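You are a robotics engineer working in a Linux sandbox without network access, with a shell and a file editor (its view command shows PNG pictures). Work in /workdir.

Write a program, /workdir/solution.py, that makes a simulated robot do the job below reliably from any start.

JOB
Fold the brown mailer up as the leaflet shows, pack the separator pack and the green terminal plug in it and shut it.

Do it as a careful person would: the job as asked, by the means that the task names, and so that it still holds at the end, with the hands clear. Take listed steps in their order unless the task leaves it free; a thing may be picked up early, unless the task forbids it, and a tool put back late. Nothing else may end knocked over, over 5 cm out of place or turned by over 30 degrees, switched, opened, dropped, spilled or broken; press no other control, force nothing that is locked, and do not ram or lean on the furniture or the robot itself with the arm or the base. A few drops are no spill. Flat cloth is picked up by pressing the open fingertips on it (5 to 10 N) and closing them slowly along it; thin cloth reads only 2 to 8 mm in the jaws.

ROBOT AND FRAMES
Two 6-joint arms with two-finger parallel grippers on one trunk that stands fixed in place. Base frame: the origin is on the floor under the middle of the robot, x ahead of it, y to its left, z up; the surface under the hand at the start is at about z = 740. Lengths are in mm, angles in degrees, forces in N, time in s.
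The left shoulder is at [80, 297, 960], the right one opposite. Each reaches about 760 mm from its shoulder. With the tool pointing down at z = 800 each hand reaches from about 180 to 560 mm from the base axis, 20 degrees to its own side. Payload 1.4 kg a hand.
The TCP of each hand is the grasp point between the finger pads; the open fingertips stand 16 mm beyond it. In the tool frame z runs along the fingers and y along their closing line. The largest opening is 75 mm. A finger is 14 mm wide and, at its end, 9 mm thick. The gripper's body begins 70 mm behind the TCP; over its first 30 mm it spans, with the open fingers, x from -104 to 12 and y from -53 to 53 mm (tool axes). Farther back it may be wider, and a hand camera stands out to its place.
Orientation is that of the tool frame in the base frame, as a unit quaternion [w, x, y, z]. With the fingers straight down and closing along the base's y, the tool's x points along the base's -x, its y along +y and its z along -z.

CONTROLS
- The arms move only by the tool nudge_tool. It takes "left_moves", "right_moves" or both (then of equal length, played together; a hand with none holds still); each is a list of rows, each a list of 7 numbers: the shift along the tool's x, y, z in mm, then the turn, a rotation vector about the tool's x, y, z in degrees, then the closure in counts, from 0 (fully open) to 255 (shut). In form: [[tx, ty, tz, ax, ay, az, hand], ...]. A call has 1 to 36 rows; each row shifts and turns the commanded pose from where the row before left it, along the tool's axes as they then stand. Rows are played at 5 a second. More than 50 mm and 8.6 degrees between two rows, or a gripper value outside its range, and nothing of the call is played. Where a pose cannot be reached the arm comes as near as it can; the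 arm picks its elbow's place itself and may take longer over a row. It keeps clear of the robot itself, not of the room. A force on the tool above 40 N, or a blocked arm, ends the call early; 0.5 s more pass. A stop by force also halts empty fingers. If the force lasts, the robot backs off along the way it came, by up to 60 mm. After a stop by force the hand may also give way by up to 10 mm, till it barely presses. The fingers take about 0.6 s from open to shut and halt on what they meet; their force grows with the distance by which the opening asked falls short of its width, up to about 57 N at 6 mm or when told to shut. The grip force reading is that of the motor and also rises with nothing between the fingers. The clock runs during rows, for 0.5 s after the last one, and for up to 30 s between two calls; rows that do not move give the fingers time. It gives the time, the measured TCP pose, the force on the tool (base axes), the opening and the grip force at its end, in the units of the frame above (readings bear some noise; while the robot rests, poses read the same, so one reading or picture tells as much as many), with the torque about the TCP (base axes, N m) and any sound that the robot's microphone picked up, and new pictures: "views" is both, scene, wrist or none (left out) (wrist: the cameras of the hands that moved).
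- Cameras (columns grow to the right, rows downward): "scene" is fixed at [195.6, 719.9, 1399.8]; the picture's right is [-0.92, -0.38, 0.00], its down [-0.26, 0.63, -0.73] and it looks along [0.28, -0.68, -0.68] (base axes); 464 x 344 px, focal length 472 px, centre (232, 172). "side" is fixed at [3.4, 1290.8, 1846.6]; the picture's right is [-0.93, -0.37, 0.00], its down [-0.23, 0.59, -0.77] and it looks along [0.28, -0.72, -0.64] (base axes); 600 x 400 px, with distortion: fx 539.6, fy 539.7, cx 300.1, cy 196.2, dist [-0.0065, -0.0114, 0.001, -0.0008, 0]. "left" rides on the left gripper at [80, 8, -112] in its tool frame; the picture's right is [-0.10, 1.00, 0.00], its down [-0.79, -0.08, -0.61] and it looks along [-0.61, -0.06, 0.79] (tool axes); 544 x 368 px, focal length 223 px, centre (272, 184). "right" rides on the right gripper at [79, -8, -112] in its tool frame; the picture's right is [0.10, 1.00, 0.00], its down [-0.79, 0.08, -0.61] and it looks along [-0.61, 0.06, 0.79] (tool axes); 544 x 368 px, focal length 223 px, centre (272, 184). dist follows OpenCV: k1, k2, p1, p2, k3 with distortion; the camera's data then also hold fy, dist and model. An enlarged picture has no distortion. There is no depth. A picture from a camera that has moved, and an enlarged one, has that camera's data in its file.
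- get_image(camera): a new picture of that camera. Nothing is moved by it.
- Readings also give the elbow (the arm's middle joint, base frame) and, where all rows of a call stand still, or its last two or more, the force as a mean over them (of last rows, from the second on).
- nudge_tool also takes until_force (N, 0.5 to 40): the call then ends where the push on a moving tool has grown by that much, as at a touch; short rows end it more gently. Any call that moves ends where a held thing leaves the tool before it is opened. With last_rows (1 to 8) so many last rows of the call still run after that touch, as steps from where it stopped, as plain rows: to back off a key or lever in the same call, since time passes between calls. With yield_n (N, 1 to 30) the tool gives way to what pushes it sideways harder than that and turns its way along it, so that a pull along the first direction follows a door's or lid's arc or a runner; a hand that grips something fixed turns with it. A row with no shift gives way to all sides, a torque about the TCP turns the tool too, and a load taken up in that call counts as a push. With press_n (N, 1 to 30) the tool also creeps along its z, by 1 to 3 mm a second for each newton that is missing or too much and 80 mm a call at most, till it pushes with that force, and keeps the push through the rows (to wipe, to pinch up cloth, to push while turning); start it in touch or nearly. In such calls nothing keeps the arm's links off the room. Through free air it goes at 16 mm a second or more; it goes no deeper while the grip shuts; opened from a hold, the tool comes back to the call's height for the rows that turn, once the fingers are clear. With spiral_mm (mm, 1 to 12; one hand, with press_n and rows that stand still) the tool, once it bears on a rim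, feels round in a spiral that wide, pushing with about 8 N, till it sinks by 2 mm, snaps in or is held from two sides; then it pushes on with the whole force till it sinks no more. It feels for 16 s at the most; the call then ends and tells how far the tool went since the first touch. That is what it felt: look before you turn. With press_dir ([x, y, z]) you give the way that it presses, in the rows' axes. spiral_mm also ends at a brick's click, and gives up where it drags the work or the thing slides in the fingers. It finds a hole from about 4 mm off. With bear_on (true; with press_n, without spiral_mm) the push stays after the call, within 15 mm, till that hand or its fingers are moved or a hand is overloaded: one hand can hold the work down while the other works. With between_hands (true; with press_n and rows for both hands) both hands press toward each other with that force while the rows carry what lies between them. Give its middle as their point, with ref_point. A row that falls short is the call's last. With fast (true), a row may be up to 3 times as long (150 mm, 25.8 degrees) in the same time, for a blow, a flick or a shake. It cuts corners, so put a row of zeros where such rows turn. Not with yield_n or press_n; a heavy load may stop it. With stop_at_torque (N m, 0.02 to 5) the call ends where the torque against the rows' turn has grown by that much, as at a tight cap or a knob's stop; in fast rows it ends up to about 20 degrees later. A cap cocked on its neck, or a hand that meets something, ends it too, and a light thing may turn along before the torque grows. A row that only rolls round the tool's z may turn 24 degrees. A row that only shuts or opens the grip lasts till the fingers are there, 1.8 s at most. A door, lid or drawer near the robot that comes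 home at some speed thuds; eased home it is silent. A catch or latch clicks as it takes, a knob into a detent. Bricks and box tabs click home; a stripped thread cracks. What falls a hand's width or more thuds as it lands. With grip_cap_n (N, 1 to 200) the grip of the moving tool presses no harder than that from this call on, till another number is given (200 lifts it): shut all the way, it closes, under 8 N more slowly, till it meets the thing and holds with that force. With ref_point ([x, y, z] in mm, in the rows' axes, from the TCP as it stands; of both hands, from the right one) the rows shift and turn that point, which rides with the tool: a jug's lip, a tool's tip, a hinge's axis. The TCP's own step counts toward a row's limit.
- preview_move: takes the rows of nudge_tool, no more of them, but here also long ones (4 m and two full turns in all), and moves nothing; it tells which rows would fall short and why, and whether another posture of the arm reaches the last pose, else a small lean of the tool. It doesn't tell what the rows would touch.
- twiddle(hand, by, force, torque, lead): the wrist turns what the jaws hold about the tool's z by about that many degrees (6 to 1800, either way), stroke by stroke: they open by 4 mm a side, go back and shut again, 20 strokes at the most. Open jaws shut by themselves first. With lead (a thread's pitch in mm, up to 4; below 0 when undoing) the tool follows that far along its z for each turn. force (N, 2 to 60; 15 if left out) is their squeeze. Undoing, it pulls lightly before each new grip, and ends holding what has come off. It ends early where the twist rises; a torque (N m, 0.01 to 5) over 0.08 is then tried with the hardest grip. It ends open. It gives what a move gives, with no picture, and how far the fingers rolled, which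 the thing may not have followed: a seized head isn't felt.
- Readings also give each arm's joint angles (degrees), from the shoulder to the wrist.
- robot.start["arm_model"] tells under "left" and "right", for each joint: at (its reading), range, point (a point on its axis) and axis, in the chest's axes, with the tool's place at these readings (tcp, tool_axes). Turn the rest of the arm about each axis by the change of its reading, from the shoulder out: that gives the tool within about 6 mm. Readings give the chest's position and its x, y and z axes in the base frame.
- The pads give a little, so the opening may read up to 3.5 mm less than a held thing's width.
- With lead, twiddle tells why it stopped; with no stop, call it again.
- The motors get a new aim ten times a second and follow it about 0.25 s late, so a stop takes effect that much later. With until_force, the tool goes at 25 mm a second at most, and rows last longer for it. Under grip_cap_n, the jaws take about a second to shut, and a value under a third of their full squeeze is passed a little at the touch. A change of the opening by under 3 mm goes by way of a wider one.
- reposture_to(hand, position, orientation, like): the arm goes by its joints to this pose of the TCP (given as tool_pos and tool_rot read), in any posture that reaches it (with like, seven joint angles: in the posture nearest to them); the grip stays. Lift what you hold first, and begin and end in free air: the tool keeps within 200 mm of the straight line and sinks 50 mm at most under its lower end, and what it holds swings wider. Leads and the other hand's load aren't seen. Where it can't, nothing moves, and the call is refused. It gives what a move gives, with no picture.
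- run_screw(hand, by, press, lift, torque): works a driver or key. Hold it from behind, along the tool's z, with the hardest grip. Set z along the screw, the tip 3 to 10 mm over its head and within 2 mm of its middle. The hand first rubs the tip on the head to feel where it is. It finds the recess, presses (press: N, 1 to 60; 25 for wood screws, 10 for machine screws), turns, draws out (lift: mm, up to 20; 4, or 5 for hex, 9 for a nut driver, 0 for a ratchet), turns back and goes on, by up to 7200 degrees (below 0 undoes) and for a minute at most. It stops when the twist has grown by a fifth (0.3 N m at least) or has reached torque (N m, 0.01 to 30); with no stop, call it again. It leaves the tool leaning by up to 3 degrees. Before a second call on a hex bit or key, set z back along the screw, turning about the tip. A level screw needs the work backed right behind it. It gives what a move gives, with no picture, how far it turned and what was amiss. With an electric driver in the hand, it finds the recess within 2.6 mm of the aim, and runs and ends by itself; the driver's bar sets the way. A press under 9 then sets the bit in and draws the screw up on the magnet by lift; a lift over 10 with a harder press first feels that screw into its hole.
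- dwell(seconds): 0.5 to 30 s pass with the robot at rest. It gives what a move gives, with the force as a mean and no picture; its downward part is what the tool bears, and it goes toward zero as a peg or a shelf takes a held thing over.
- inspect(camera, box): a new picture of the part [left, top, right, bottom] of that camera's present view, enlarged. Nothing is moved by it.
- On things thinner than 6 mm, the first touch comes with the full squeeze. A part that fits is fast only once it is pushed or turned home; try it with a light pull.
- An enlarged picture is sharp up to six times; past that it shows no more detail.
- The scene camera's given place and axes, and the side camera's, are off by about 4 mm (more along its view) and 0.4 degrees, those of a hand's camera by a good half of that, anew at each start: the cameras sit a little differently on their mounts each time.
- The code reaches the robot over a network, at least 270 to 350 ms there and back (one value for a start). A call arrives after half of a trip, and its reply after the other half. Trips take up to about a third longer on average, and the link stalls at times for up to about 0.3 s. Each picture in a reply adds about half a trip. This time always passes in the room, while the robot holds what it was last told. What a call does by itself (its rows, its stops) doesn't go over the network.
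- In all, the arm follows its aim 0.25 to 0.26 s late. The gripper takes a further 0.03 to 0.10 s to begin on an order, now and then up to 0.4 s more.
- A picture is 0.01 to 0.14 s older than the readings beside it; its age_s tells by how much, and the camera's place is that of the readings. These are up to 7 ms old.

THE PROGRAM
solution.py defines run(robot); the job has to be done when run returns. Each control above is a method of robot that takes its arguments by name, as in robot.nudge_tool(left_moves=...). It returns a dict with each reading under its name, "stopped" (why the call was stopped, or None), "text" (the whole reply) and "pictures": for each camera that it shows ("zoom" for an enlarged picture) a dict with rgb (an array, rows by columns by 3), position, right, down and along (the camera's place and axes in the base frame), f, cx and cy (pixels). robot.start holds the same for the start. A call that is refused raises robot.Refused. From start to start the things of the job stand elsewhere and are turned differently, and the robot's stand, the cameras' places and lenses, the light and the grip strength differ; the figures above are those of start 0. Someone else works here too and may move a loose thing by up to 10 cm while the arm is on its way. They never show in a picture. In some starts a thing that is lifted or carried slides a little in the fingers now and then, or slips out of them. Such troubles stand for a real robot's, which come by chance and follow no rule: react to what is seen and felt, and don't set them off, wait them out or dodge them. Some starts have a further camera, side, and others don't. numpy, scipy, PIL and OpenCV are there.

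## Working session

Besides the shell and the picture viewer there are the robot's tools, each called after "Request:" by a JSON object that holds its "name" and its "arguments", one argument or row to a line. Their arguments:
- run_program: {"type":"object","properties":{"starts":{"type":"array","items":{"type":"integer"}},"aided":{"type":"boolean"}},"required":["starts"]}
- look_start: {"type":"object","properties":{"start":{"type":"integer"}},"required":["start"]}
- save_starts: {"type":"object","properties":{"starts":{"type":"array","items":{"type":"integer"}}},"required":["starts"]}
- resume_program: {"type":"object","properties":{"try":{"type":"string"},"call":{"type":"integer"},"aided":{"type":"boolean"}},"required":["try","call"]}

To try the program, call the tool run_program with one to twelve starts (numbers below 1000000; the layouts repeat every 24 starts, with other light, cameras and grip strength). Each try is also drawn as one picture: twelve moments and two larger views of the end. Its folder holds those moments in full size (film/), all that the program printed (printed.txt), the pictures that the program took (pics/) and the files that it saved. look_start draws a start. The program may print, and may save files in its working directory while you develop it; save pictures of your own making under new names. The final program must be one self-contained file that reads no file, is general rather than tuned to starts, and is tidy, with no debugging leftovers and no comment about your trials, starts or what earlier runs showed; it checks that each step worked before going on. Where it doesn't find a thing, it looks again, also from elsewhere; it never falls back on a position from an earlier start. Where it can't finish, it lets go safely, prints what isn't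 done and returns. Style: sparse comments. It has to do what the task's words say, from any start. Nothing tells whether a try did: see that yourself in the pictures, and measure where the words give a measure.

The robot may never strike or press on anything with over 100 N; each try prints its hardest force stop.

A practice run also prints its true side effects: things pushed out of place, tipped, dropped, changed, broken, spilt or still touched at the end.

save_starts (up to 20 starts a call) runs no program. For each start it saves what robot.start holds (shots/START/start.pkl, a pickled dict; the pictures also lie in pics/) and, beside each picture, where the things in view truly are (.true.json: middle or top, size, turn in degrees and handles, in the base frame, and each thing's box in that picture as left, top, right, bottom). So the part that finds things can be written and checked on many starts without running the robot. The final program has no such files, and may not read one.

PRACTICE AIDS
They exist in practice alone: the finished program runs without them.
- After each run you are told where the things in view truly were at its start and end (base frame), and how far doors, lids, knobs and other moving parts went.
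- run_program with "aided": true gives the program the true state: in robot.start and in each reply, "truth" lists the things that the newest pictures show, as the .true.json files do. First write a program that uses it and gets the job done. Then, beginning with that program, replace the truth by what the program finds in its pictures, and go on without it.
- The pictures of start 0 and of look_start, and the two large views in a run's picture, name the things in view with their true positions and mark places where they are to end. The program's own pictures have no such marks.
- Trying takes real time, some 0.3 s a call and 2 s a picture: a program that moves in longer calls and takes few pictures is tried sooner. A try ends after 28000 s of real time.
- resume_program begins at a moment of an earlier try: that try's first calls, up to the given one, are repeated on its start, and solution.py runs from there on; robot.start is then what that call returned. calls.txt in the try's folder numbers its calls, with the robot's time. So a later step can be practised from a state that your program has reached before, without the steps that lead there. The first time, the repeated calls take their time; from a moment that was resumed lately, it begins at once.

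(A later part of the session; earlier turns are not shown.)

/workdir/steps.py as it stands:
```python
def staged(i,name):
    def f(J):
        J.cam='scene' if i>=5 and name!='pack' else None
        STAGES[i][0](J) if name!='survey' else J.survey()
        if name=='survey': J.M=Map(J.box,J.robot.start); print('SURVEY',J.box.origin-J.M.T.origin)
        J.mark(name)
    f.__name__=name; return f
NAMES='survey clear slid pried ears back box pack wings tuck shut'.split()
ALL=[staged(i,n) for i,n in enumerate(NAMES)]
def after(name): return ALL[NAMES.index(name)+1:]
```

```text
truly, at the end (base frame, mm): brown mailer middle [459.0, -100.0, 741.0], turned -37.0 degrees; separator pack middle [439.0, -88.0, 751.0], turned -130.0 degrees; brown mailer inside top [462.0, -97.0, 742.0], turned -37.0 degrees; green terminal plug middle [481.0, -115.0, 751.0], turned -125.0 degrees; brown mailer left wall top middle [392.0, -50.0, 801.0], turned to 87.8 degrees (shut 90.0, open 0.0); brown mailer left lid wing middle [399.0, -54.0, 777.0], turned to 95.0 degrees (shut 90.0, open 0.0); brown mailer left outer wall middle [390.0, -49.0, 771.0], turned to 89.6 degrees (shut 90.0, open 0.0); brown mailer left inner wall middle [394.0, -52.0, 772.0], turned to 91.5 degrees (shut 90.0, open 0.0); brown mailer left back ear middle [410.0, -26.0, 770.0], turned to 89.6 degrees (shut 90.0, open 0.0); brown mailer left front ear middle [375.0, -74.0, 769.0], turned to 89.5 degrees (shut 90.0, open 0.0); brown mailer front wall middle [428.0, -142.0, 771.0], turned to 91.3 degrees (shut 90.0, open 0.0); brown mailer tuck flap middle [429.0, -141.0, 770.0], turned to 86.7 degrees (shut 90.0, open 0.0); brown mailer right front ear middle [509.0, -173.0, 769.0], turned to 89.5 degrees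 (shut 90.0, open 0.0); brown mailer right wall top middle [526.0, -150.0, 801.0], turned to 83.5 degrees (shut 90.0, open 0.0); brown mailer lid middle [460.0, -98.0, 799.0], turned to 92.8 degrees (shut 90.0, open 0.0); brown mailer right lid wing middle [520.0, -143.0, 777.0], turned to 97.0 degrees (shut 90.0, open 0.0)
truly, parts that move: brown mailer left front ear turns from 90 (shut) to 0 (open) degrees: -0 at the start, -11.5 to 164.1 on the way, 89.5 at the end; brown mailer front wall turns from 90 (shut) to 0 (open) degrees: 0 at the start, 0 to 146.6 on the way, 91.3 at the end; brown mailer left outer wall turns from 90 (shut) to 0 (open) degrees: -0 at the start, -0.1 to 90.4 on the way, 89.6 at the end; brown mailer left wall top turns from 90 (shut) to 0 (open) degrees: -0 at the start, -0 to 88.6 on the way, 87.8 at the end; brown mailer left inner wall turns from 90 (shut) to 0 (open) degrees: -0 at the start, -0.3 to 128.8 on the way, 91.5 at the end; brown mailer right front ear turns from 90 (shut) to 0 (open) degrees: -0 at the start, -11.5 to 151.7 on the way, 89.5 at the end; brown mailer left back ear turns from 90 (shut) to 0 (open) degrees: 0 at the start, 0 to 172 on the way, 89.6 at the end; brown mailer back wall turns from 90 (shut) to 0 (open) degrees: -0 at the start, -0.6 to 90.5 on the way, 89.2 at the end
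The mailer is folded, packed and shut.

start 78: the program ran to its end; ended at 1262 s after 815 calls; force stops 0; side effects: none; picture: runs/085_start78/film.png
truly, at the start (base frame, mm): brown mailer middle [440.0, -86.0, 741.0], turned -84.0 degrees; separator pack middle [561.0, 171.0, 749.0], turned -100.0 degrees; brown mailer inside top [444.0, -85.0, 742.0], turned -84.0 degrees; green terminal plug middle [341.0, -320.0, 749.0], turned -149.0 degrees; brown mailer right front ear middle [371.0, -201.0, 741.0], turned to -0.0 degrees (shut 90.0, open 0.0); brown mailer right outer wall middle [453.0, -201.0, 741.0], turned to -0.0 degrees (shut 90.0, open 0.0); brown mailer right wall top middle [457.0, -233.0, 741.0], turned to 0.0 degrees (shut 90.0, open 0.0); brown mailer front wall middle [358.0, -95.0, 741.0], turned to 0.0 degrees (shut 90.0, open 0.0); brown mailer right inner wall middle [460.0, -265.0, 741.0], turned to 0.0 degrees (shut 90.0, open 0.0); brown mailer right back ear middle [534.0, -183.0, 741.0], turned to 0.0 degrees (shut 90.0, open 0.0); brown mailer left front ear middle [347.0, 11.0, 741.0], turned to -0.0 degrees (shut 90.0, open 0.0); brown mailer back wall middle [523.0, -77.0, 741.0], turned to -0.0 degrees (shut 90.0, open 0.0); brown mailer left outer wall middle [428.0, 29.0, 741.0], turned to -0.0 degrees (shut 90.0, open 0.0); brown mailer right lid wing middle [617.0, -167.0, 741.0], turned to 0.0 degrees (shut 90.0, open 0.0); brown mailer left wall top middle [424.0, 61.0, 741.0], turned to 0.0 degrees (shut 90.0, open 0.0); brown mailer left back ear middle [510.0, 29.0, 741.0], turned to 0.0 degrees (shut 90.0, open 0.0)
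truly, at the end (base frame, mm): brown mailer middle [462.0, -91.0, 741.0], turned -37.0 degrees; separator pack middle [439.0, -73.0, 751.0], turned 50.0 degrees; brown mailer inside top [464.0, -87.0, 742.0], turned -37.0 degrees; green terminal plug middle [484.0, -106.0, 751.0], turned -125.0 degrees; brown mailer left wall top middle [395.0, -41.0, 801.0], turned to 85.7 degrees (shut 90.0, open 0.0); brown mailer left lid wing middle [402.0, -44.0, 778.0], turned to 94.7 degrees (shut 90.0, open 0.0); brown mailer left outer wall middle [393.0, -39.0, 771.0], turned to 89.6 degrees (shut 90.0, open 0.0); brown mailer left inner wall middle [397.0, -42.0, 772.0], turned to 93.6 degrees (shut 90.0, open 0.0); brown mailer left back ear middle [413.0, -16.0, 770.0], turned to 89.5 degrees (shut 90.0, open 0.0); brown mailer front wall middle [430.0, -133.0, 771.0], turned to 91.3 degrees (shut 90.0, open 0.0); brown mailer tuck flap middle [431.0, -131.0, 772.0], turned to 87.8 degrees (shut 90.0, open 0.0); brown mailer left front ear middle [377.0, -64.0, 769.0], turned to 89.5 degrees (shut 90.0, open 0.0); brown mailer right front ear middle [511.0, -164.0, 769.0], turned to 89.5 degrees (shut 90.0, open 0.0); brown mailer lid middle [463.0, -89.0, 800.0], turned to 91.7 degrees (shut 90.0, open 0.0); brown mailer right wall top middle [529.0, -141.0, 801.0], turned to 83.9 degrees (shut 90.0, open 0.0); brown mailer right lid wing middle [521.0, -134.0, 778.0], turned to 100.1 degrees (shut 90.0, open 0.0)
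truly, parts that move: brown mailer right front ear turns from 90 (shut) to 0 (open) degrees: -0 at the start, -11 to 157.8 on the way, 89.5 at the end; brown mailer right outer wall turns from 90 (shut) to 0 (open) degrees: -0 at the start, -0.4 to 90.4 on the way, 89.6 at the end; brown mailer right wall top turns from 90 (shut) to 0 (open) degrees: 0 at the start, 0 to 87.4 on the way, 83.9 at the end; brown mailer front wall turns from 90 (shut) to 0 (open) degrees: 0 at the start, 0 to 146.4 on the way, 91.3 at the end; brown mailer right inner wall turns from 90 (shut) to 0 (open) degrees: 0 at the start, 0 to 129.7 on the way, 95.4 at the end; brown mailer right back ear turns from 90 (shut) to 0 (open) degrees: 0 at the start, 0 to 172 on the way, 89.5 at the end; brown mailer left front ear turns from 90 (shut) to 0 (open) degrees: -0 at the start, -11 to 168.8 on the way, 89.5 at the end; brown mailer back wall turns from 90 (shut) to 0 (open) degrees: -0 at the start, -0.3 to 91.3 on the way, 89.2 at the end
The mailer is folded, packed and shut.

start 79: the program ran to its end; ended at 1296 s after 872 calls; force stops 0; side effects: none; picture: runs/085_start79/film.png
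truly, at the start (base frame, mm): brown mailer middle [469.0, -5.0, 741.0], turned 144.0 degrees; separator pack middle [357.0, 368.0, 749.0], turned 137.0 degrees; brown mailer inside top [467.0, -9.0, 742.0], turned 144.0 degrees; green terminal plug middle [442.0, -306.0, 749.0], turned 157.0 degrees; brown mailer right inner wall middle [322.0, 99.0, 741.0], turned to 0.0 degrees (shut 90.0, open 0.0); brown mailer right wall top middle [348.0, 81.0, 741.0], turned to 0.0 degrees (shut 90.0, open 0.0); brown mailer right outer wall middle [375.0, 62.0, 741.0], turned to -0.0 degrees (shut 90.0, open 0.0); brown mailer right front ear middle [430.0, 123.0, 741.0], turned to -0.0 degrees (shut 90.0, open 0.0); brown mailer right back ear middle [334.0, -10.0, 741.0], turned to 0.0 degrees (shut 90.0, open 0.0); brown mailer right lid wing middle [290.0, -83.0, 741.0], turned to 0.0 degrees (shut 90.0, open 0.0); brown mailer front wall middle [517.0, 62.0, 741.0], turned to 0.0 degrees (shut 90.0, open 0.0); brown mailer back wall middle [420.0, -73.0, 741.0], turned to -0.0 degrees (shut 90.0, open 0.0); brown mailer lid middle [372.0, -140.0, 741.0], turned to -0.0 degrees (shut 90.0, open 0.0); brown mailer left front ear middle [604.0, -1.0, 741.0], turned to -0.0 degrees (shut 90.0, open 0.0); brown mailer left outer wall middle [563.0, -73.0, 741.0], turned to -0.0 degrees (shut 90.0, open 0.0); brown mailer tuck flap middle [326.0, -205.0, 741.0], turned to -0.0 degrees (shut 90.0, open 0.0)
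truly, at the end (base frame, mm): brown mailer middle [477.0, -110.0, 741.0], turned -40.0 degrees; separator pack middle [455.0, -98.0, 751.0], turned -132.0 degrees; brown mailer inside top [479.0, -107.0, 742.0], turned -40.0 degrees; green terminal plug middle [496.0, -131.0, 751.0], turned -128.0 degrees; brown mailer left wall top middle [413.0, -56.0, 801.0], turned to 87.0 degrees (shut 90.0, open 0.0); brown mailer left lid wing middle [423.0, -56.0, 776.0], turned to 93.6 degrees (shut 90.0, open 0.0); brown mailer left outer wall middle [411.0, -55.0, 771.0], turned to 89.6 degrees (shut 90.0, open 0.0); brown mailer left inner wall middle [415.0, -58.0, 772.0], turned to 92.3 degrees (shut 90.0, open 0.0); brown mailer left back ear middle [434.0, -31.0, 772.0], turned to 89.4 degrees (shut 90.0, open 0.0); brown mailer front wall middle [443.0, -151.0, 771.0], turned to 91.3 degrees (shut 90.0, open 0.0); brown mailer right front ear middle [522.0, -186.0, 769.0], turned to 89.5 degrees (shut 90.0, open 0.0); brown mailer left front ear middle [394.0, -79.0, 769.0], turned to 89.5 degrees (shut 90.0, open 0.0); brown mailer tuck flap middle [446.0, -147.0, 770.0], turned to 81.1 degrees (shut 90.0, open 0.0); brown mailer right wall top middle [541.0, -164.0, 801.0], turned to 88.0 degrees (shut 90.0, open 0.0); brown mailer lid middle [481.0, -105.0, 799.0], turned to 97.9 degrees (shut 90.0, open 0.0); brown mailer right inner wall middle [539.0, -162.0, 772.0], turned to 91.3 degrees (shut 90.0, open 0.0)
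truly, parts that move: brown mailer right inner wall turns from 90 (shut) to 0 (open) degrees: 0 at the start, -0.1 to 128.1 on the way, 91.3 at the end; brown mailer right wall top turns from 90 (shut) to 0 (open) degrees: 0 at the start, 0 to 91 on the way, 88 at the end; brown mailer right outer wall turns from 90 (shut) to 0 (open) degrees: -0 at the start, -0.2 to 90.4 on the way, 89.6 at the end; brown mailer right front ear turns from 90 (shut) to 0 (open) degrees: -0 at the start, -11.2 to 160.5 on the way, 89.5 at the end; brown mailer right back ear turns from 90 (shut) to 0 (open) degrees: 0 at the start, 0 to 171.7 on the way, 89.4 at the end; brown mailer right lid wing turns from 90 (shut) to 0 (open) degrees: 0 at the start, 0 to 166.8 on the way, 96.5 at the end; brown mailer front wall turns from 90 (shut) to 0 (open) degrees: 0 at the start, 0 to 146.5 on the way, 91.3 at the end; brown mailer back wall turns from 90 (shut) to 0 (open) degrees: -0 at the start, -0.9 to 89.9 on the way, 84.3 at the end
The mailer is folded, packed and shut.

start 80: the program ran to its end; ended at 1277 s after 851 calls; force stops 0; side effects: none; picture: runs/085_start80/film.png
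truly, at the start (base frame, mm): brown mailer middle [408.0, -68.0, 741.0], turned -111.0 degrees; separator pack middle [403.0, 297.0, 749.0], turned -116.0 degrees; brown mailer inside top [412.0, -69.0, 742.0], turned -111.0 degrees; green terminal plug middle [478.0, -288.0, 749.0], turned 170.0 degrees; brown mailer left front ear middle [369.0, 61.0, 741.0], turned to -0.0 degrees (shut 90.0, open 0.0); brown mailer front wall middle [330.0, -38.0, 741.0], turned to 0.0 degrees (shut 90.0, open 0.0); brown mailer left outer wall middle [449.0, 41.0, 741.0], turned to -0.0 degrees (shut 90.0, open 0.0); brown mailer left wall top middle [460.0, 71.0, 741.0], turned to 0.0 degrees (shut 90.0, open 0.0); brown mailer left inner wall middle [472.0, 101.0, 741.0], turned to 0.0 degrees (shut 90.0, open 0.0); brown mailer left back ear middle [522.0, 3.0, 741.0], turned to 0.0 degrees (shut 90.0, open 0.0); brown mailer right front ear middle [294.0, -139.0, 741.0], turned to -0.0 degrees (shut 90.0, open 0.0); brown mailer back wall middle [486.0, -97.0, 741.0], turned to -0.0 degrees (shut 90.0, open 0.0); brown mailer right outer wall middle [367.0, -176.0, 741.0], turned to -0.0 degrees (shut 90.0, open 0.0); brown mailer right inner wall middle [344.0, -236.0, 741.0], turned to 0.0 degrees (shut 90.0, open 0.0); brown mailer right wall top middle [356.0, -206.0, 741.0], turned to 0.0 degrees (shut 90.0, open 0.0); brown mailer left lid wing middle [600.0, -33.0, 741.0], turned to 0.0 degrees (shut 90.0, open 0.0)
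truly, at the end (base frame, mm): brown mailer middle [478.0, -71.0, 741.0], turned -37.0 degrees; separator pack middle [462.0, -59.0, 751.0], turned -127.0 degrees; brown mailer inside top [481.0, -68.0, 742.0], turned -37.0 degrees; green terminal plug middle [502.0, -90.0, 751.0], turned -125.0 degrees; brown mailer left wall top middle [411.0, -21.0, 801.0], turned to 87.8 degrees (shut 90.0, open 0.0); brown mailer left lid wing middle [418.0, -25.0, 778.0], turned to 91.8 degrees (shut 90.0, open 0.0); brown mailer left outer wall middle [409.0, -20.0, 771.0], turned to 89.6 degrees (shut 90.0, open 0.0); brown mailer left inner wall middle [414.0, -23.0, 772.0], turned to 91.5 degrees (shut 90.0, open 0.0); brown mailer left back ear middle [429.0, 3.0, 770.0], turned to 89.5 degrees (shut 90.0, open 0.0); brown mailer left front ear middle [394.0, -45.0, 769.0], turned to 89.5 degrees (shut 90.0, open 0.0); brown mailer front wall middle [447.0, -114.0, 771.0], turned to 91.3 degrees (shut 90.0, open 0.0); brown mailer tuck flap middle [448.0, -112.0, 772.0], turned to 87.7 degrees (shut 90.0, open 0.0); brown mailer right front ear middle [528.0, -145.0, 769.0], turned to 89.5 degrees (shut 90.0, open 0.0); brown mailer lid middle [480.0, -70.0, 800.0], turned to 91.9 degrees (shut 90.0, open 0.0); brown mailer right wall top middle [546.0, -121.0, 801.0], turned to 84.4 degrees (shut 90.0, open 0.0); brown mailer right lid wing middle [539.0, -115.0, 778.0], turned to 97.0 degrees (shut 90.0, open 0.0)
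truly, parts that move: brown mailer left front ear turns from 90 (shut) to 0 (open) degrees: -0 at the start, -10.7 to 170 on the way, 89.5 at the end; brown mailer front wall turns from 90 (shut) to 0 (open) degrees: 0 at the start, -0.1 to 146.2 on the way, 91.3 at the end; brown mailer left outer wall turns from 90 (shut) to 0 (open) degrees: -0 at the start, -0.2 to 90.4 on the way, 89.6 at the end; brown mailer left wall top turns from 90 (shut) to 0 (open) degrees: 0 at the start, -0.6 to 89.7 on the way, 87.8 at the end; brown mailer left inner wall turns from 90 (shut) to 0 (open) degrees: 0 at the start, -1.1 to 126.6 on the way, 91.5 at the end; brown mailer left back ear turns from 90 (shut) to 0 (open) degrees: 0 at the start, 0 to 166.4 on the way, 89.5 at the end; brown mailer right front ear turns from 90 (shut) to 0 (open) degrees: -0 at the start, -10.7 to 154.3 on the way, 89.5 at the end; brown mailer back wall turns from 90 (shut) to 0 (open) degrees: -0 at the start, -0.1 to 91.1 on the way, 89.2 at the end
The mailer is folded, packed and shut.

start 81: the program ran to its end; ended at 1391 s after 899 calls; force stops 0; side effects: none; picture: runs/085_start81/film.png
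truly, at the start (base frame, mm): brown mailer middle [478.0, 61.0, 741.0], turned 149.0 degrees; separator pack middle [482.0, 275.0, 749.0], turned 154.0 degrees; brown mailer inside top [475.0, 58.0, 742.0], turned 149.0 degrees; green terminal plug middle [466.0, -331.0, 749.0], turned -19.0 degrees; brown mailer right wall top middle [350.0, 137.0, 741.0], turned to 0.0 degrees (shut 90.0, open 0.0); brown mailer right inner wall middle [323.0, 153.0, 741.0], turned to 0.0 degrees (shut 90.0, open 0.0); brown mailer right outer wall middle [378.0, 120.0, 741.0], turned to -0.0 degrees (shut 90.0, open 0.0); brown mailer right front ear middle [428.0, 186.0, 741.0], turned to -0.0 degrees (shut 90.0, open 0.0); brown mailer right back ear middle [344.0, 46.0, 741.0], turned to 0.0 degrees (shut 90.0, open 0.0); brown mailer front wall middle [520.0, 132.0, 741.0], turned to 0.0 degrees (shut 90.0, open 0.0); brown mailer back wall middle [435.0, -11.0, 741.0], turned to -0.0 degrees (shut 90.0, open 0.0); brown mailer right lid wing middle [306.0, -31.0, 741.0], turned to 0.0 degrees (shut 90.0, open 0.0); brown mailer tuck flap middle [352.0, -149.0, 741.0], turned to -0.0 degrees (shut 90.0, open 0.0); brown mailer lid middle [392.0, -81.0, 741.0], turned to -0.0 degrees (shut 90.0, open 0.0); brown mailer left front ear middle [611.0, 76.0, 741.0], turned to -0.0 degrees (shut 90.0, open 0.0); brown mailer left outer wall middle [577.0, 1.0, 741.0], turned to -0.0 degrees (shut 90.0, open 0.0)
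truly, at the end (base frame, mm): brown mailer middle [491.0, -81.0, 741.0], turned -34.0 degrees; separator pack middle [470.0, -66.0, 751.0], turned -127.0 degrees; brown mailer inside top [493.0, -78.0, 742.0], turned -34.0 degrees; green terminal plug middle [512.0, -99.0, 751.0], turned 58.0 degrees; brown mailer left wall top middle [421.0, -35.0, 801.0], turned to 86.5 degrees (shut 90.0, open 0.0); brown mailer left lid wing middle [431.0, -36.0, 777.0], turned to 96.1 degrees (shut 90.0, open 0.0); brown mailer left outer wall middle [420.0, -34.0, 771.0], turned to 89.6 degrees (shut 90.0, open 0.0); brown mailer left inner wall middle [424.0, -37.0, 772.0], turned to 92.8 degrees (shut 90.0, open 0.0); brown mailer left back ear middle [439.0, -9.0, 771.0], turned to 89.7 degrees (shut 90.0, open 0.0); brown mailer left front ear middle [405.0, -60.0, 769.0], turned to 89.5 degrees (shut 90.0, open 0.0); brown mailer front wall middle [462.0, -125.0, 771.0], turned to 91.3 degrees (shut 90.0, open 0.0); brown mailer tuck flap middle [464.0, -123.0, 770.0], turned to 83.9 degrees (shut 90.0, open 0.0); brown mailer lid middle [494.0, -78.0, 799.0], turned to 95.3 degrees (shut 90.0, open 0.0); brown mailer right wall top middle [561.0, -128.0, 801.0], turned to 84.4 degrees (shut 90.0, open 0.0); brown mailer right inner wall middle [558.0, -126.0, 772.0], turned to 94.9 degrees (shut 90.0, open 0.0); brown mailer right outer wall middle [563.0, -129.0, 771.0], turned to 89.6 degrees (shut 90.0, open 0.0)
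truly, parts that move: brown mailer right wall top turns from 90 (shut) to 0 (open) degrees: 0 at the start, 0 to 88.1 on the way, 84.4 at the end; brown mailer right inner wall turns from 90 (shut) to 0 (open) degrees: 0 at the start, -0.1 to 129.6 on the way, 94.9 at the end; brown mailer right outer wall turns from 90 (shut) to 0 (open) degrees: -0 at the start, -0.2 to 90.4 on the way, 89.6 at the end; brown mailer right front ear turns from 90 (shut) to 0 (open) degrees: -0 at the start, -11.6 to 158.3 on the way, 89.5 at the end; brown mailer right back ear turns from 90 (shut) to 0 (open) degrees: 0 at the start, 0 to 172 on the way, 89.6 at the end; brown mailer front wall turns from 90 (shut) to 0 (open) degrees: 0 at the start, 0 to 146.7 on the way, 91.3 at the end; brown mailer back wall turns from 90 (shut) to 0 (open) degrees: -0 at the start, -0.6 to 90.8 on the way, 86.7 at the end; brown mailer right lid wing turns from 90 (shut) to 0 (open) degrees: 0 at the start, -5.5 to 166.3 on the way, 95.5 at the end
The mailer is folded, packed and shut.

start 82: the program ran to its end; ended at 1221 s after 810 calls; force stops 0; side effects: none; picture: runs/085_start82/film.png
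truly, at the start (base frame, mm): brown mailer middle [431.0, 133.0, 741.0], turned -126.0 degrees; separator pack middle [579.0, 369.0, 749.0], turned 26.0 degrees; brown mailer inside top [434.0, 131.0, 742.0], turned -126.0 degrees; green terminal plug middle [475.0, -260.0, 749.0], turned 25.0 degrees; brown mailer left front ear middle [426.0, 268.0, 741.0], turned to -0.0 degrees (shut 90.0, open 0.0); brown mailer left inner wall middle [535.0, 280.0, 741.0], turned to 0.0 degrees (shut 90.0, open 0.0)
truly, at the end (base frame, mm): brown mailer middle [478.0, -78.0, 741.0], turned -32.0 degrees; separator pack middle [456.0, -64.0, 751.0], turned 58.0 degrees; brown mailer inside top [480.0, -75.0, 742.0], turned -32.0 degrees; green terminal plug middle [504.0, -85.0, 751.0], turned 59.0 degrees; brown mailer left wall top middle [407.0, -34.0, 801.0], turned to 86.3 degrees (shut 90.0, open 0.0); brown mailer left lid wing middle [416.0, -38.0, 779.0], turned to 98.5 degrees (shut 90.0, open 0.0); brown mailer left outer wall middle [405.0, -33.0, 771.0], turned to 89.6 degrees (shut 90.0, open 0.0); brown mailer left inner wall middle [410.0, -35.0, 772.0], turned to 93.0 degrees (shut 90.0, open 0.0); brown mailer left back ear middle [424.0, -8.0, 770.0], turned to 89.5 degrees (shut 90.0, open 0.0); brown mailer left front ear middle [392.0, -59.0, 769.0], turned to 89.5 degrees (shut 90.0, open 0.0); brown mailer tuck flap middle [451.0, -121.0, 774.0], turned to 88.7 degrees (shut 90.0, open 0.0); brown mailer front wall middle [450.0, -123.0, 771.0], turned to 91.3 degrees (shut 90.0, open 0.0); brown mailer right front ear middle [534.0, -148.0, 769.0], turned to 89.5 degrees (shut 90.0, open 0.0); brown mailer lid middle [479.0, -77.0, 801.0],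 turned to 90.9 degrees (shut 90.0, open 0.0); brown mailer right wall top middle [549.0, -123.0, 801.0], turned to 84.5 degrees (shut 90.0, open 0.0); brown mailer right lid wing middle [542.0, -117.0, 779.0], turned to 96.2 degrees (shut 90.0, open 0.0)
truly, parts that move: brown mailer left front ear turns from 90 (shut) to 0 (open) degrees: -0 at the start, -11.8 to 165.5 on the way, 89.5 at the end; brown mailer left inner wall turns from 90 (shut) to 0 (open) degrees: 0 at the start, -0.3 to 129.1 on the way, 93 at the end; brown mailer front wall turns from 90 (shut) to 0 (open) degrees: 0 at the start, 0 to 146.8 on the way, 91.3 at the end; brown mailer right inner wall turns from 90 (shut) to 0 (open) degrees: 0 at the start, -0.1 to 128.6 on the way, 94.8 at the end; brown mailer right wall top turns from 90 (shut) to 0 (open) degrees: 0 at the start, 0 to 88.7 on the way, 84.5 at the end; brown mailer right back ear turns from 90 (shut) to 0 (open) degrees: 0 at the start, 0 to 172 on the way, 89.5 at the end; brown mailer right outer wall turns from 90 (shut) to 0 (open) degrees: -0 at the start, -0.2 to 90.4 on the way, 89.6 at the end; brown mailer left outer wall turns from 90 (shut) to 0 (open) degrees: -0 at the start, -0.1 to 90.4 on the way, 89.6 at the end
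The mailer is folded, packed and shut.

start 83: the program ran to its end; ended at 588 s after 411 calls; force stops 0; side effects: spares box front is still touched; picture: runs/085_start83/film.png
truly, at the start (base frame, mm): brown mailer middle [427.0, -28.0, 741.0], turned -70.0 degrees; separator pack middle [687.0, 191.0, 749.0], turned 114.0 degrees; brown mailer inside top [430.0, -27.0, 742.0], turned -70.0 degrees; green terminal plug middle [574.0, -177.0, 749.0], turned 101.0 degrees; brown mailer right inner wall middle [488.0, -198.0, 741.0], turned to 0.0 degrees (shut 90.0, open 0.0); brown mailer right front ear middle [386.0, -157.0, 741.0], turned to -0.0 degrees (shut 90.0, open 0.0); brown mailer left inner wall middle [365.0, 141.0, 741.0], turned to 0.0 degrees (shut 90.0, open 0.0); brown mailer right wall top middle [477.0, -168.0, 741.0], turned to 0.0 degrees (shut 90.0, open 0.0)
truly, at the end (base frame, mm): brown mailer middle [344.0, 48.0, 741.0], turned -44.0 degrees; separator pack middle [365.0, 414.0, 749.0], turned -176.0 degrees; brown mailer inside top [347.0, 51.0, 742.0], turned -44.0 degrees; green terminal plug middle [396.0, -379.0, 749.0], turned 91.0 degrees; brown mailer front wall middle [307.0, 10.0, 771.0], turned to 91.4 degrees (shut 90.0, open 0.0); brown mailer left front ear middle [230.0, 83.0, 769.0], turned to -1.2 degrees (shut 90.0, open 0.0); brown mailer left outer wall middle [260.0, 128.0, 741.0], turned to 0.0 degrees (shut 90.0, open 0.0); brown mailer left wall top middle [237.0, 150.0, 741.0], turned to 0.8 degrees (shut 90.0, open 0.0); brown mailer left back ear middle [331.0, 152.0, 776.0], turned to 94.6 degrees (shut 90.0, open 0.0); brown mailer right front ear middle [384.0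, -32.0, 769.0], turned to 87.9 degrees (shut 90.0, open 0.0); brown mailer back wall middle [399.0, 105.0, 757.0], turned to 30.7 degrees (shut 90.0, open 0.0); brown mailer left inner wall middle [215.0, 171.0, 752.0], turned to 20.6 degrees (shut 90.0, open 0.0); brown mailer right outer wall middle [428.0, -33.0, 741.0], turned to 0.1 degrees (shut 90.0, open 0.0); brown mailer right back ear middle [450.0, 37.0, 776.0], turned to 89.5 degrees (shut 90.0, open 0.0); brown mailer right wall top middle [451.0, -55.0, 741.0], turned to 0.9 degrees (shut 90.0, open 0.0); brown mailer lid middle [448.0, 156.0, 798.0], turned to -1.2 degrees (shut 90.0, open 0.0)
truly, parts that move: brown mailer right inner wall turns from 90 (shut) to 0 (open) degrees: 0 at the start, 0 to 49.4 on the way, 20.6 at the end; brown mailer right front ear turns from 90 (shut) to 0 (open) degrees: -0 at the start, -12.3 to 158.1 on the way, 87.9 at the end; brown mailer left inner wall turns from 90 (shut) to 0 (open) degrees: 0 at the start, -0.2 to 48.6 on the way, 20.6 at the end; brown mailer right wall top turns from 90 (shut) to 0 (open) degrees: 0 at the start, 0 to 10.1 on the way, 0.9 at the end; brown mailer left wall top turns from 90 (shut) to 0 (open) degrees: 0 at the start, 0 to 10.8 on the way, 0.8 at the end; brown mailer left outer wall turns from 90 (shut) to 0 (open) degrees: -0 at the start, -0.2 to 0.6 on the way, 0 at the end; brown mailer left front ear turns from 90 (shut) to 0 (open) degrees: -0 at the start, -12.3 to -0 on the way, -1.2 at the end; brown mailer right outer wall turns from 90 (shut) to 0 (open) degrees: -0 at the start, -0.1 to 0.7 on the way, 0.1 at the end
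Stopped because right hand would fall short: row 6, 7, 8, 9, 10 (row 6: the arm would meet the other arm; short by 9.0 mm and 4.0 degrees; another posture of the arm reaches the last pose). Not done: raise the front and back walls; roll and lock the sides; pack the separator pack and the plug; fold the wings; fold the tuck; shut the lid
```

```bash
cd /workdir; ls runs/085_start83; tail -25 runs/085_start83/calls.txt | cut -c1-200; cmp solution.py final.py && echo same
```

```text
calls.txt
film
film.png
pics
printed.txt
solution.py
387 512.4 s get_image
388 513.3 s preview_move
389 516.5 s nudge_tool
390 547.4 s dwell
391 558.2 s dwell
392 558.5 s preview_move
393 562.4 s nudge_tool
394 562.6 s get_image
395 563.5 s preview_move
396 566.4 s nudge_tool
397 566.7 s preview_move
398 568.3 s nudge_tool
399 568.6 s preview_move
400 574.9 s nudge_tool
401 575.2 s preview_move
402 581.5 s nudge_tool
403 581.8 s get_image
404 583.0 s preview_move
405 583.4 s preview_move
406 583.7 s preview_move
407 584.0 s preview_move
408 584.3 s preview_move
409 585.9 s nudge_tool
410 586.2 s preview_move
411 588.2 s nudge_tool
same
```

View /workdir/runs/085_start83/film.png

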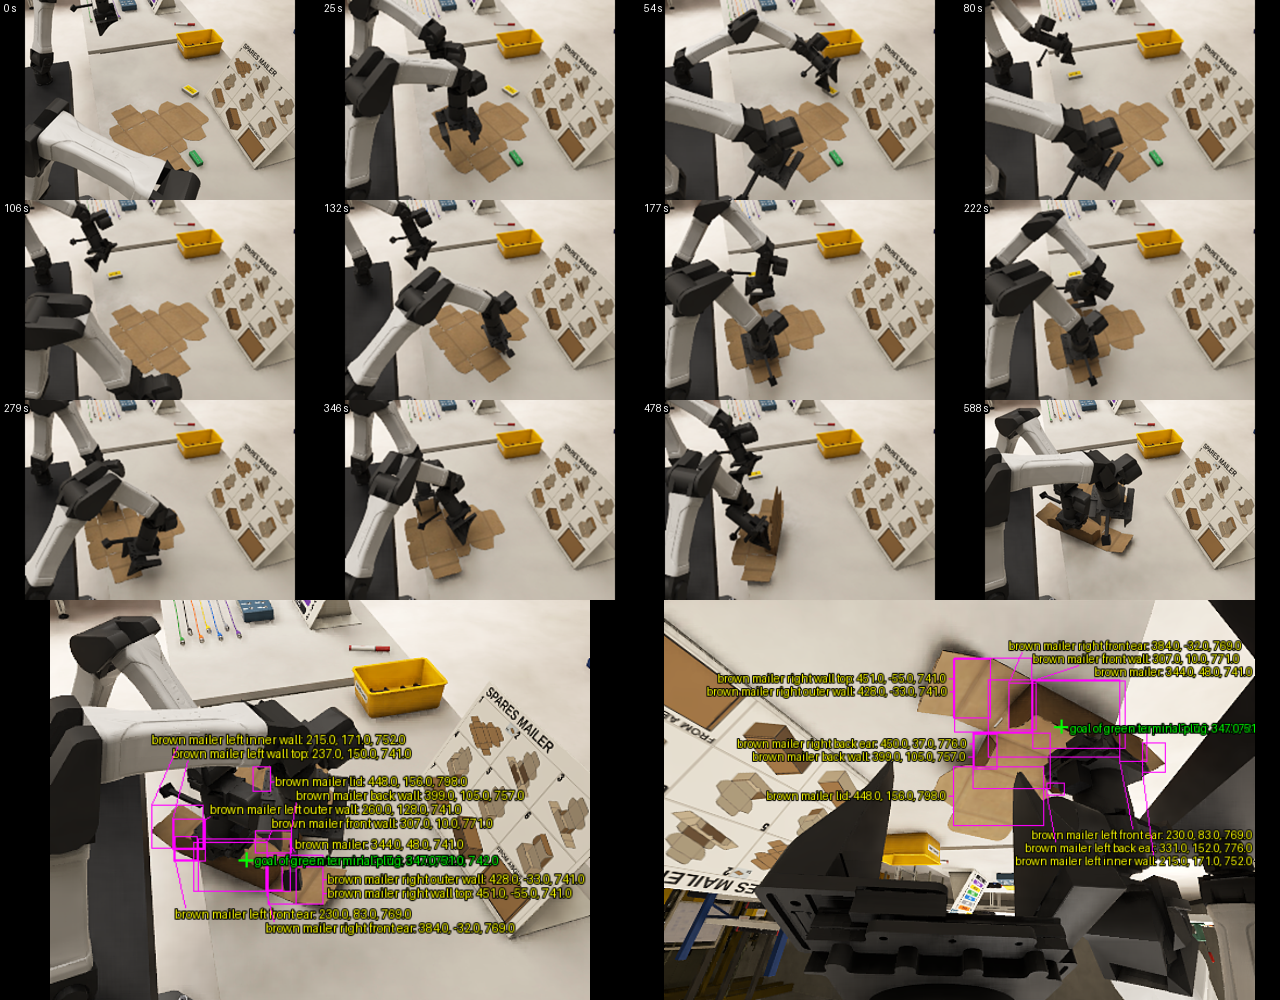

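View /workdir/runs/085_start79/film.png

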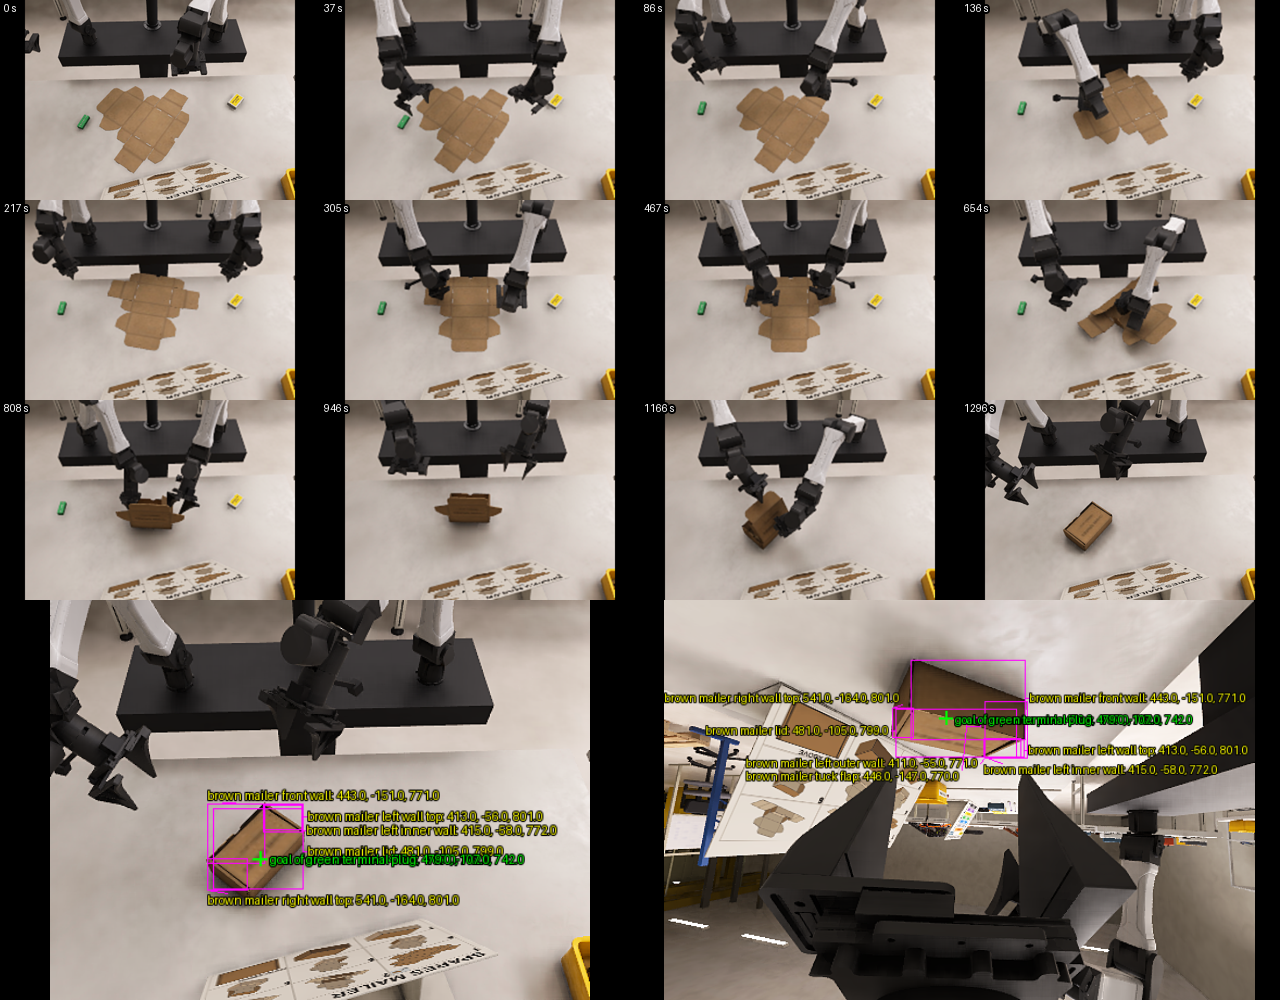

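```bash
cd /workdir; cat tools/gaps.py; cat hand.py; ls -d runs/*start11 runs/*start35 runs/*start59 2>/dev/null; for d in runs/08*start11 runs/08*start35 runs/07*start11 runs/07*start35; do [ -f $d/log.txt ] && echo $d $(tail -1 $d/log.txt | cut -c1-150); done
```

```text
# least hand-hand gap (command space) per call site, with each layout's own calibration: gaps.py part nparts [stages]
import os,sys,collections,traceback; os.chdir('/workdir')
ARGS=sys.argv[1:]
exec(open('tools/dry.py').read())
def cal(lay):
    for d in sorted(glob.glob('runs/08*_start*'))[::-1]:
        if int(d.split('start')[1])%24==lay and os.path.exists(d+'/mark_survey.pkl'): return unplain(pickle.load(open(d+'/mark_survey.pkl','rb'))[1])
class G(Dry):
    def nudge_tool(s,**k):
        n=max(len(k.get(h+'_moves',[])) for h in HANDS)
        st=[f'{f.name}:{f.lineno}' for f in traceback.extract_stack()[:-1] if f.name not in('play','move','go','g','<module>','settle','insist')][-2:]
        for i in range(n):
            for h in HANDS:
                if h+'_moves' in k:
                    r=k[h+'_moves'][i]; p,R,_=s.state[h]; s.state[h]=[p+R@r[:3],R@rot(r[3:6]),r[6]]
            if s.on and (i%2==0 or i==n-1):
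                aims={h:Aim(p+R@TIP,R,g) for h,(p,R,g) in s.state.items()}
                if np.linalg.norm(aims['left'].p-aims['right'].p)<300:
                    C=[]
                    for h,a in aims.items():
                        key=(h,a.p.tobytes(),a.R.tobytes(),a.grip)
                        if s.cache.get(h,(0,))[0]!=key: X,L=cloud(h,a); s.cache[h]=key,(X[::4],L[::4])
                        C.append(s.cache[h][1])
                    d,ii=cKDTree(C[0][0]).query(C[1][0],distance_upper_bound=60); j=np.argmin(d)
                    if d[j]<60: s.out[tuple(st)]=min(s.out.get(tuple(st),(99,)),(round(d[j]),i+1,str(C[0][1][ii[j]]),str(C[1][1][j])))
        return s.reply()
class Q(DryJob):
    def look(s,*h,scan={},free=(),least=0):
        if 'tuck flap' in scan or 'lid' in scan: return Fit(200,.9,0,s.box,s.angles)
        if 'back wall' in scan: s.angles['back wall']=31; return Fit(200,.9,0,s.box,s.angles)
        return DryJob.look(s,*h,scan=scan,free=free)
def one(lay,names):
    D=G(22); D.on=False; D.cache={}; D.out={}; J=Q(D); J.box=FLAT_SPOT; c=cal(lay)
    for h in HANDS: J.arms[h].recalibrate(c[h]['errors'],c[h]['camera_error'])
    J.aside(*HANDS)
    def shut(): J.tuck_in(True); J.look_at_lid(); J.press_flush(0); J.square_up(); J.look_at_lid()
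    def wings(): J.angles.update({'lid':0,'tuck flap':0}); J.fold_wings()
    for n,f in (('lift',J.lift_flaps),('ears',J.crease_back_ears),('walls',J.raise_walls),('lock',J.lock_sides),('wings',wings),('tuck',J.bend_tuck),('shut',shut)):
        D.on=not names or n in names
        try: f()
        except Trouble as e: print(lay,n,'TROUBLE',e)
    return D.out
if __name__=='__main__':
    lays=list(map(int,ARGS[0].split(','))) if ARGS[0]!='all' else range(24)
    from multiprocessing import Pool
    def f(l): return one(l,ARGS[1:])
    with Pool(2) as P: res=dict(zip(lays,P.map(f,lays,1)))
    keys=list(dict.fromkeys(k for r in res.values() for k in r))
    for k in keys:
        v=sorted((r[k],l) for l,r in res.items() if k in r)
        if v[0][0][0]<42: print(*k,v[0][0][1:],' '.join(f'{g[0]}@{l}' for g,l in v[:5]),'| med',v[len(v)//2][0][0])
from lib import *
from scipy.spatial import cKDTree, ConvexHull
def boxv(x,y,z): return np.array([(a,b,c) for a in x for b in y for c in z],float)
def cylv(c,ax,r,l0,l1,n=12):
    ax=unit(ax); u=unit(np.cross(ax,[.3,.5,.8])); v=np.cross(ax,u)
    return np.array([c+ax*l+r*(u*np.cos(a)+v*np.sin(a)) for l in (l0,l1) for a in np.arange(n)*2*np.pi/n])
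def finger_parts():
    tip=np.array([(6,0,16),(-5,0,16),(6,4,16),(-5,4,16),(8,0,-10),(-27,0,-10),(8,9,-10),(-27,8,-10)],float)
    mid=np.array([(8,0,-10),(-27,0,-10),(8,9,-10),(-27,8,-10),(10,0,-45),(-58,0,-45),(10,26,-45),(-58,14,-45)],float)
    top=np.array([(10,0,-45),(-58,0,-45),(10,26,-45),(-58,14,-45),(11,0,-68),(-92,0,-60),(-92,0,-68),(11,32,-58),(11,32,-68),(-92,18,-60),(-92,18,-68)],float)
    return [tip,mid,top]
def hand_parts(h,w):
    P={}
    for s in (1,-1):
        for i,f in enumerate(finger_parts()): P[f'f{i}{"+-"[s<0]}']=(f+[0,w/2,0])*[1,s,1]
    P['body']=boxv((-104,12),(-53,53),(-100,-70)); P['motor']=cylv(np.array([-44.,0,0]),[0,0,1],29,-195,-100)
    P['lug']=boxv((-102,-72),(-16,16),(-125,-100))
    cy=8 if h=='left' else -8
    P['cam']=boxv((-13,13),(-13,13),(-24,0))@Ry(-37.6).T+[80,cy,-112]; P['stick']=boxv((-5,80),(cy-4,cy+4),(-128,-120))
    return P
def surf(V,step=5):
    out=[]
    for t in V[ConvexHull(V).simplices]:
        n=int(max(np.linalg.norm(t-np.roll(t,1,0),axis=1))/step)+1
        i,j=np.mgrid[:n+1,:n+1]; m=i+j<=n; a,b=i[m]/n,j[m]/n
        out.append(t[0]+a[:,None]*(t[1]-t[0])+b[:,None]*(t[2]-t[0]))
    out=np.vstack(out); return out[np.unique(np.round(out/(step*.6)),axis=0,return_index=True)[1]]
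_c={}
def cloud(h,p,R,w=0,arm=True):
    if (h,w) not in _c:
        P=hand_parts(h,w); S={k:surf(v) for k,v in P.items()}; _c[h,w]=np.vstack(list(S.values())),np.concatenate([[k]*len(v) for k,v in S.items()])
    X,L=_c[h,w]; X=X@R.T+p
    if arm:
        q=ik(h,p,R)[0]; _,_,ps,ax=fk(h,q,True); a5=ax[4]*SIGN[h][4]
        for n,V in (('j5',cylv(ps[4],a5,30,28,75)),('j4',cylv(ps[3],ax[3],32,-35,35)),('l4',cylv(ps[4]+a5*50,ps[3]-ps[4],28,0,85)),('fore',cylv(ps[3],ps[2]+unit(np.cross(ps[3]-ps[2],ax[3]))*60-ps[3],28,0,250))):
            S=surf(V,9); X=np.vstack([X,S]); L=np.r_[L,[n]*len(S)]
    return X,L
def gap(A,B):
    d,i=cKDTree(A[0]).query(B[0]); j=np.argmin(d); return d[j],A[1][i[j]],B[1][j]
runs/074_start11
runs/080_start35
runs/084_start35
runs/080_start35 TROUBLE right hand would fall short: row 1, 2, 3, 4, 5, 6, 7, 8 (row 1: the arm would meet the other arm; short by 17.0 mm and 7.0 degrees; another po
runs/084_start35 TROUBLE stopped in row 13 (left hand): the arm was blocked (arm near the other arm); the commanded pose is now the measured one ['f:4', 'raise_walls:6
runs/074_start11 TROUBLE the separator pack is out of reach ['start:2', 'clear_table:120', 'pick:67', 'plan_grasp:61'] call 41 t 56.7 ([427, -28, 741], -70, 0)
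```

```bash
cd /workdir; python3 tools/gaps.py 11 all 2>&1 | tail -40
```

```text
(no output)
```

```bash
cd /workdir; sed -i 's/if v\[0\]\[0\]\[0\]<42/if v[0][0][0]<56/' tools/gaps.py; python3 tools/gaps.py 11,12 2>&1 | tail -50; grep -A3 "TROUBLE" runs/080_start35/log.txt | cut -c1-420;  grep -A3 "TROUBLE" runs/084_start35/log.txt | cut -c1-420; cat tools/dry.py | sed -n 1,60p
```

```text
crease_back_ears:695 crease:295 (21, 'body', 'body') 51@11 | med 51
crease_back_ears:695 crease:297 (1, 'body', 'body') 55@11 | med 55
raise_front:351 watch:364 (7, 'l4', 'body') 35@11 44@12 | med 44
raise_walls:701 raise_front:355 (1, 'l4', 'f2+') 37@11 46@12 | med 46
raise_walls:701 raise_front:359 (15, 'l4', 'f2+') 37@11 46@12 | med 46
raise_walls:702 turn_front_ear:375 (1, 'l4', 'body') 48@11 56@12 | med 56
raise_walls:702 turn_front_ear:377 (19, 'body', 'f1+') 15@11 24@12 | med 24
raise_walls:702 turn_front_ear:379 (1, 'body', 'f1+') 21@11 31@12 | med 31
raise_back:388 hold:275 (11, 'j5', 'body') 41@11 53@12 | med 53
raise_back:388 hold:282 (1, 'j5', 'body') 41@11 56@12 | med 56
lock_sides:706 roll_side:420 (9, 'j5', 'body') 51@11 56@12 | med 56
lock_sides:706 roll_side:423 (1, 'j5', 'body') 51@11 56@12 | med 56
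lock_sides:706 roll_side:424 (1, 'j5', 'body') 53@11 57@12 | med 57
lock_sides:709 turn_front_ear:377 (19, 'body', 'j5') 45@11 45@12 | med 45
lock_sides:709 turn_front_ear:379 (1, 'body', 'j5') 50@12 51@11 | med 51
lock_sides:710 roll_side:420 (9, 'j5', 'j5') 49@11 53@12 | med 53
lock_sides:710 roll_side:423 (1, 'j5', 'j5') 50@11 53@12 | med 53
lock_sides:710 roll_side:424 (1, 'j5', 'j5') 47@11 51@12 | med 51
lock_sides:710 roll_side:430 (3, 'j5', 'j5') 50@12 51@11 | med 51
fold_wings:723 fold_wing:503 (21, 'body', 'body') 38@11 44@12 | med 44
fold_wings:723 fold_wing:504 (1, 'body', 'body') 36@11 41@12 | med 41
fold_wings:723 fold_wing:507 (1, 'body', 'body') 39@11 45@12 | med 45
fold_wings:727 fold_wing:503 (21, 'body', 'body') 38@11 40@12 | med 40
fold_wings:727 fold_wing:504 (1, 'body', 'body') 33@11 37@12 | med 37
fold_wings:727 fold_wing:507 (1, 'body', 'body') 38@11 42@12 | med 42
bend_tuck:567 turn_tuck:544 (19, 'body', 'body') 20@11 31@12 | med 31
bend_tuck:567 turn_tuck:547 (1, 'body', 'body') 20@11 31@12 | med 31
turn_tuck:548 release:181 (3, 'body', 'body') 36@11 41@12 | med 41
turn_tuck:549 watch_front:519 (1, 'body', 'f2+') 38@11 42@12 | med 42
tuck_in:619 press_home:629 (7, 'body', 'body') 55@11 58@12 | med 58
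tuck_in:619 press_home:634 (3, 'body', 'body') 49@12 51@11 | med 51
shut:36 square_up:655 (3, 'body', 'f2+') 45@12 52@11 | med 52
TROUBLE right hand would fall short: row 1, 2, 3, 4, 5, 6, 7, 8 (row 1: the arm would meet the other arm; short by 17.0 mm and 7.0 degrees; another posture of the arm reaches the last pose) ['f:4', 'raise_walls:624', 'turn_front_ear:364'] call 444 t 654.0 ([341, 52, 741], -44, 0) bw=32 fw=91 lbe=95 liw=15 rfe=146 riw=20
TROUBLE stopped in row 13 (left hand): the arm was blocked (arm near the other arm); the commanded pose is now the measured one ['f:4', 'raise_walls:693', 'turn_front_ear:374'] call 417 t 621.7 ([342, 50, 741], -44, 0) bw=32 fw=91 lbe=94 liw=17 riw=22
exec(open('/workdir/tools/clear.py').read())
class Dry:
    """kinematic stand-in: follows commands exactly; reports bar / hand-hand / table closeness"""
    class Refused(Exception): pass
    def __init__(s,start=22,verbose=True):
        s.start=pickle.load(open(f'/workdir/shots/{start}/start.pkl','rb')); s.state={}; s.t=0; s.verbose=verbose; s.hook=None; s.n=0; s.min_width=0; s.table=False
        for h in HANDS: a=Arm(h,s.start); s.state[h]=[a.measured[0]-a.measured[1]@TIP,a.measured[1],0]
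    def reply(s):
        r={'stopped':None,'text':'heard: click','pictures':{},'time_s':s.t}
        for h,(p,R,g) in s.state.items():
            r[h+'_tool_pos']=p; r[h+'_tool_rot']=np.roll(Rotation.from_matrix(R).as_quat(),1); r[h+'_grip_width']=max(75*(1-g/255),s.min_width); r[h+'_force']=[0,0,0]; r[h+'_joint angles']=[0]*7
        return r
    def preview_move(s,**k): s.t+=.35; return {'text':''}
    def reposture_to(s,**k): return s.reply()
    def dwell(s,seconds): s.t+=seconds; return s.reply()
    def nudge_tool(s,**k):
        n=max(len(k.get(h+'_moves',[])) for h in HANDS); s.t+=n*.2+.85; bad={}; s.n+=1
        for i in range(n):
            for h in HANDS:
                if h+'_moves' in k:
                    r=k[h+'_moves'][i]; p,R,_=s.state[h]; s.state[h]=[p+R@r[:3],R@rot(r[3:6]),r[6]]
            if i%3==0 or i==n-1:
                aims={h:Aim(p+R@TIP,R,g) for h,(p,R,g) in s.state.items()}; C={h:cloud(h,a) for h,a in aims.items()}
                for h,(X,L) in C.items():
                    low=X[:,2]<872
                    if low.any() and X[low,0].min()<180: bad[h[0]+'BAR']=min(bad.get(h[0]+'BAR',999),X[low,0].min())
                    nt=~np.char.startswith(L,'f0')
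                    if X[nt,2].min()<748 and s.table: bad[h[0]+'table']=min(bad.get(h[0]+'table',999),X[nt,2].min()-740)
                    m=inverse(h,aims[h].p,aims[h].R)[1]
                    if m<8: bad[h[0]+'margin']=min(bad.get(h[0]+'margin',99),m)
                    if s.hook: s.hook(h,X,L,bad)
                if np.linalg.norm(aims['left'].p-aims['right'].p)<330:
                    g=HM.gap((C['left'][0][::3],C['left'][1][::3]),(C['right'][0][::3],C['right'][1][::3]))
                    if g[0]<30: key=f'gap {g[1]}-{g[2]}'; bad[key]=min(bad.get(key,99),g[0])
        if bad and s.verbose:
            import traceback; st=[f'{f.name}:{f.lineno}' for f in traceback.extract_stack()[:-1] if f.name not in('play','move','go','g','<module>')]
            print('DRY',st[-2:],{k:round(v) for k,v in bad.items()})
        return s.reply()
exec(open('/workdir/steps.py').read())
class DryJob(Job):
    def look(s,*h,scan={},free=(),least=0):
        if 'tuck flap' in scan: return Fit(200,.9,0,s.box,s.angles)
        for n,(lo,hi) in scan.items(): s.angles[n]=s.angles.get(n,-5)+10 if hi<50 else 52 if hi<70 else 42 if 'inner' in n else 80 if n=='front wall' else 92
        return Fit(200,.9,0,s.box,s.angles)
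    def find_flat(s,*h): return Fit(200,.9,0,s.box,s.angles)
    def mark(s,n): print('MARK',n,round(s.robot.t))
def dryjob(B):
    D=Dry(22); J=DryJob(D); J.box=B; return J

def touches(J,lim=3,skip=()):
    def hook(h,X,L,bad):
        import traceback
        if any(f.name in skip for f in traceback.extract_stack()): return
        Fs=unfold(J.box,J.angles); near=np.linalg.norm(X-J.box.origin,axis=1)<330; X,L=X[near][::2],L[near][::2]
        for n,p in PANELS.items():
            if Fs[n].R[2,2]<.97 and len(X):
                d=panel_dist(X,Fs[n],p.outline); i=np.argmin(d)
                if d[i]<lim: bad[f'{h[0]}:{L[i][:4]}-{short(n)}']=d[i]
    J.robot.hook=hook
```

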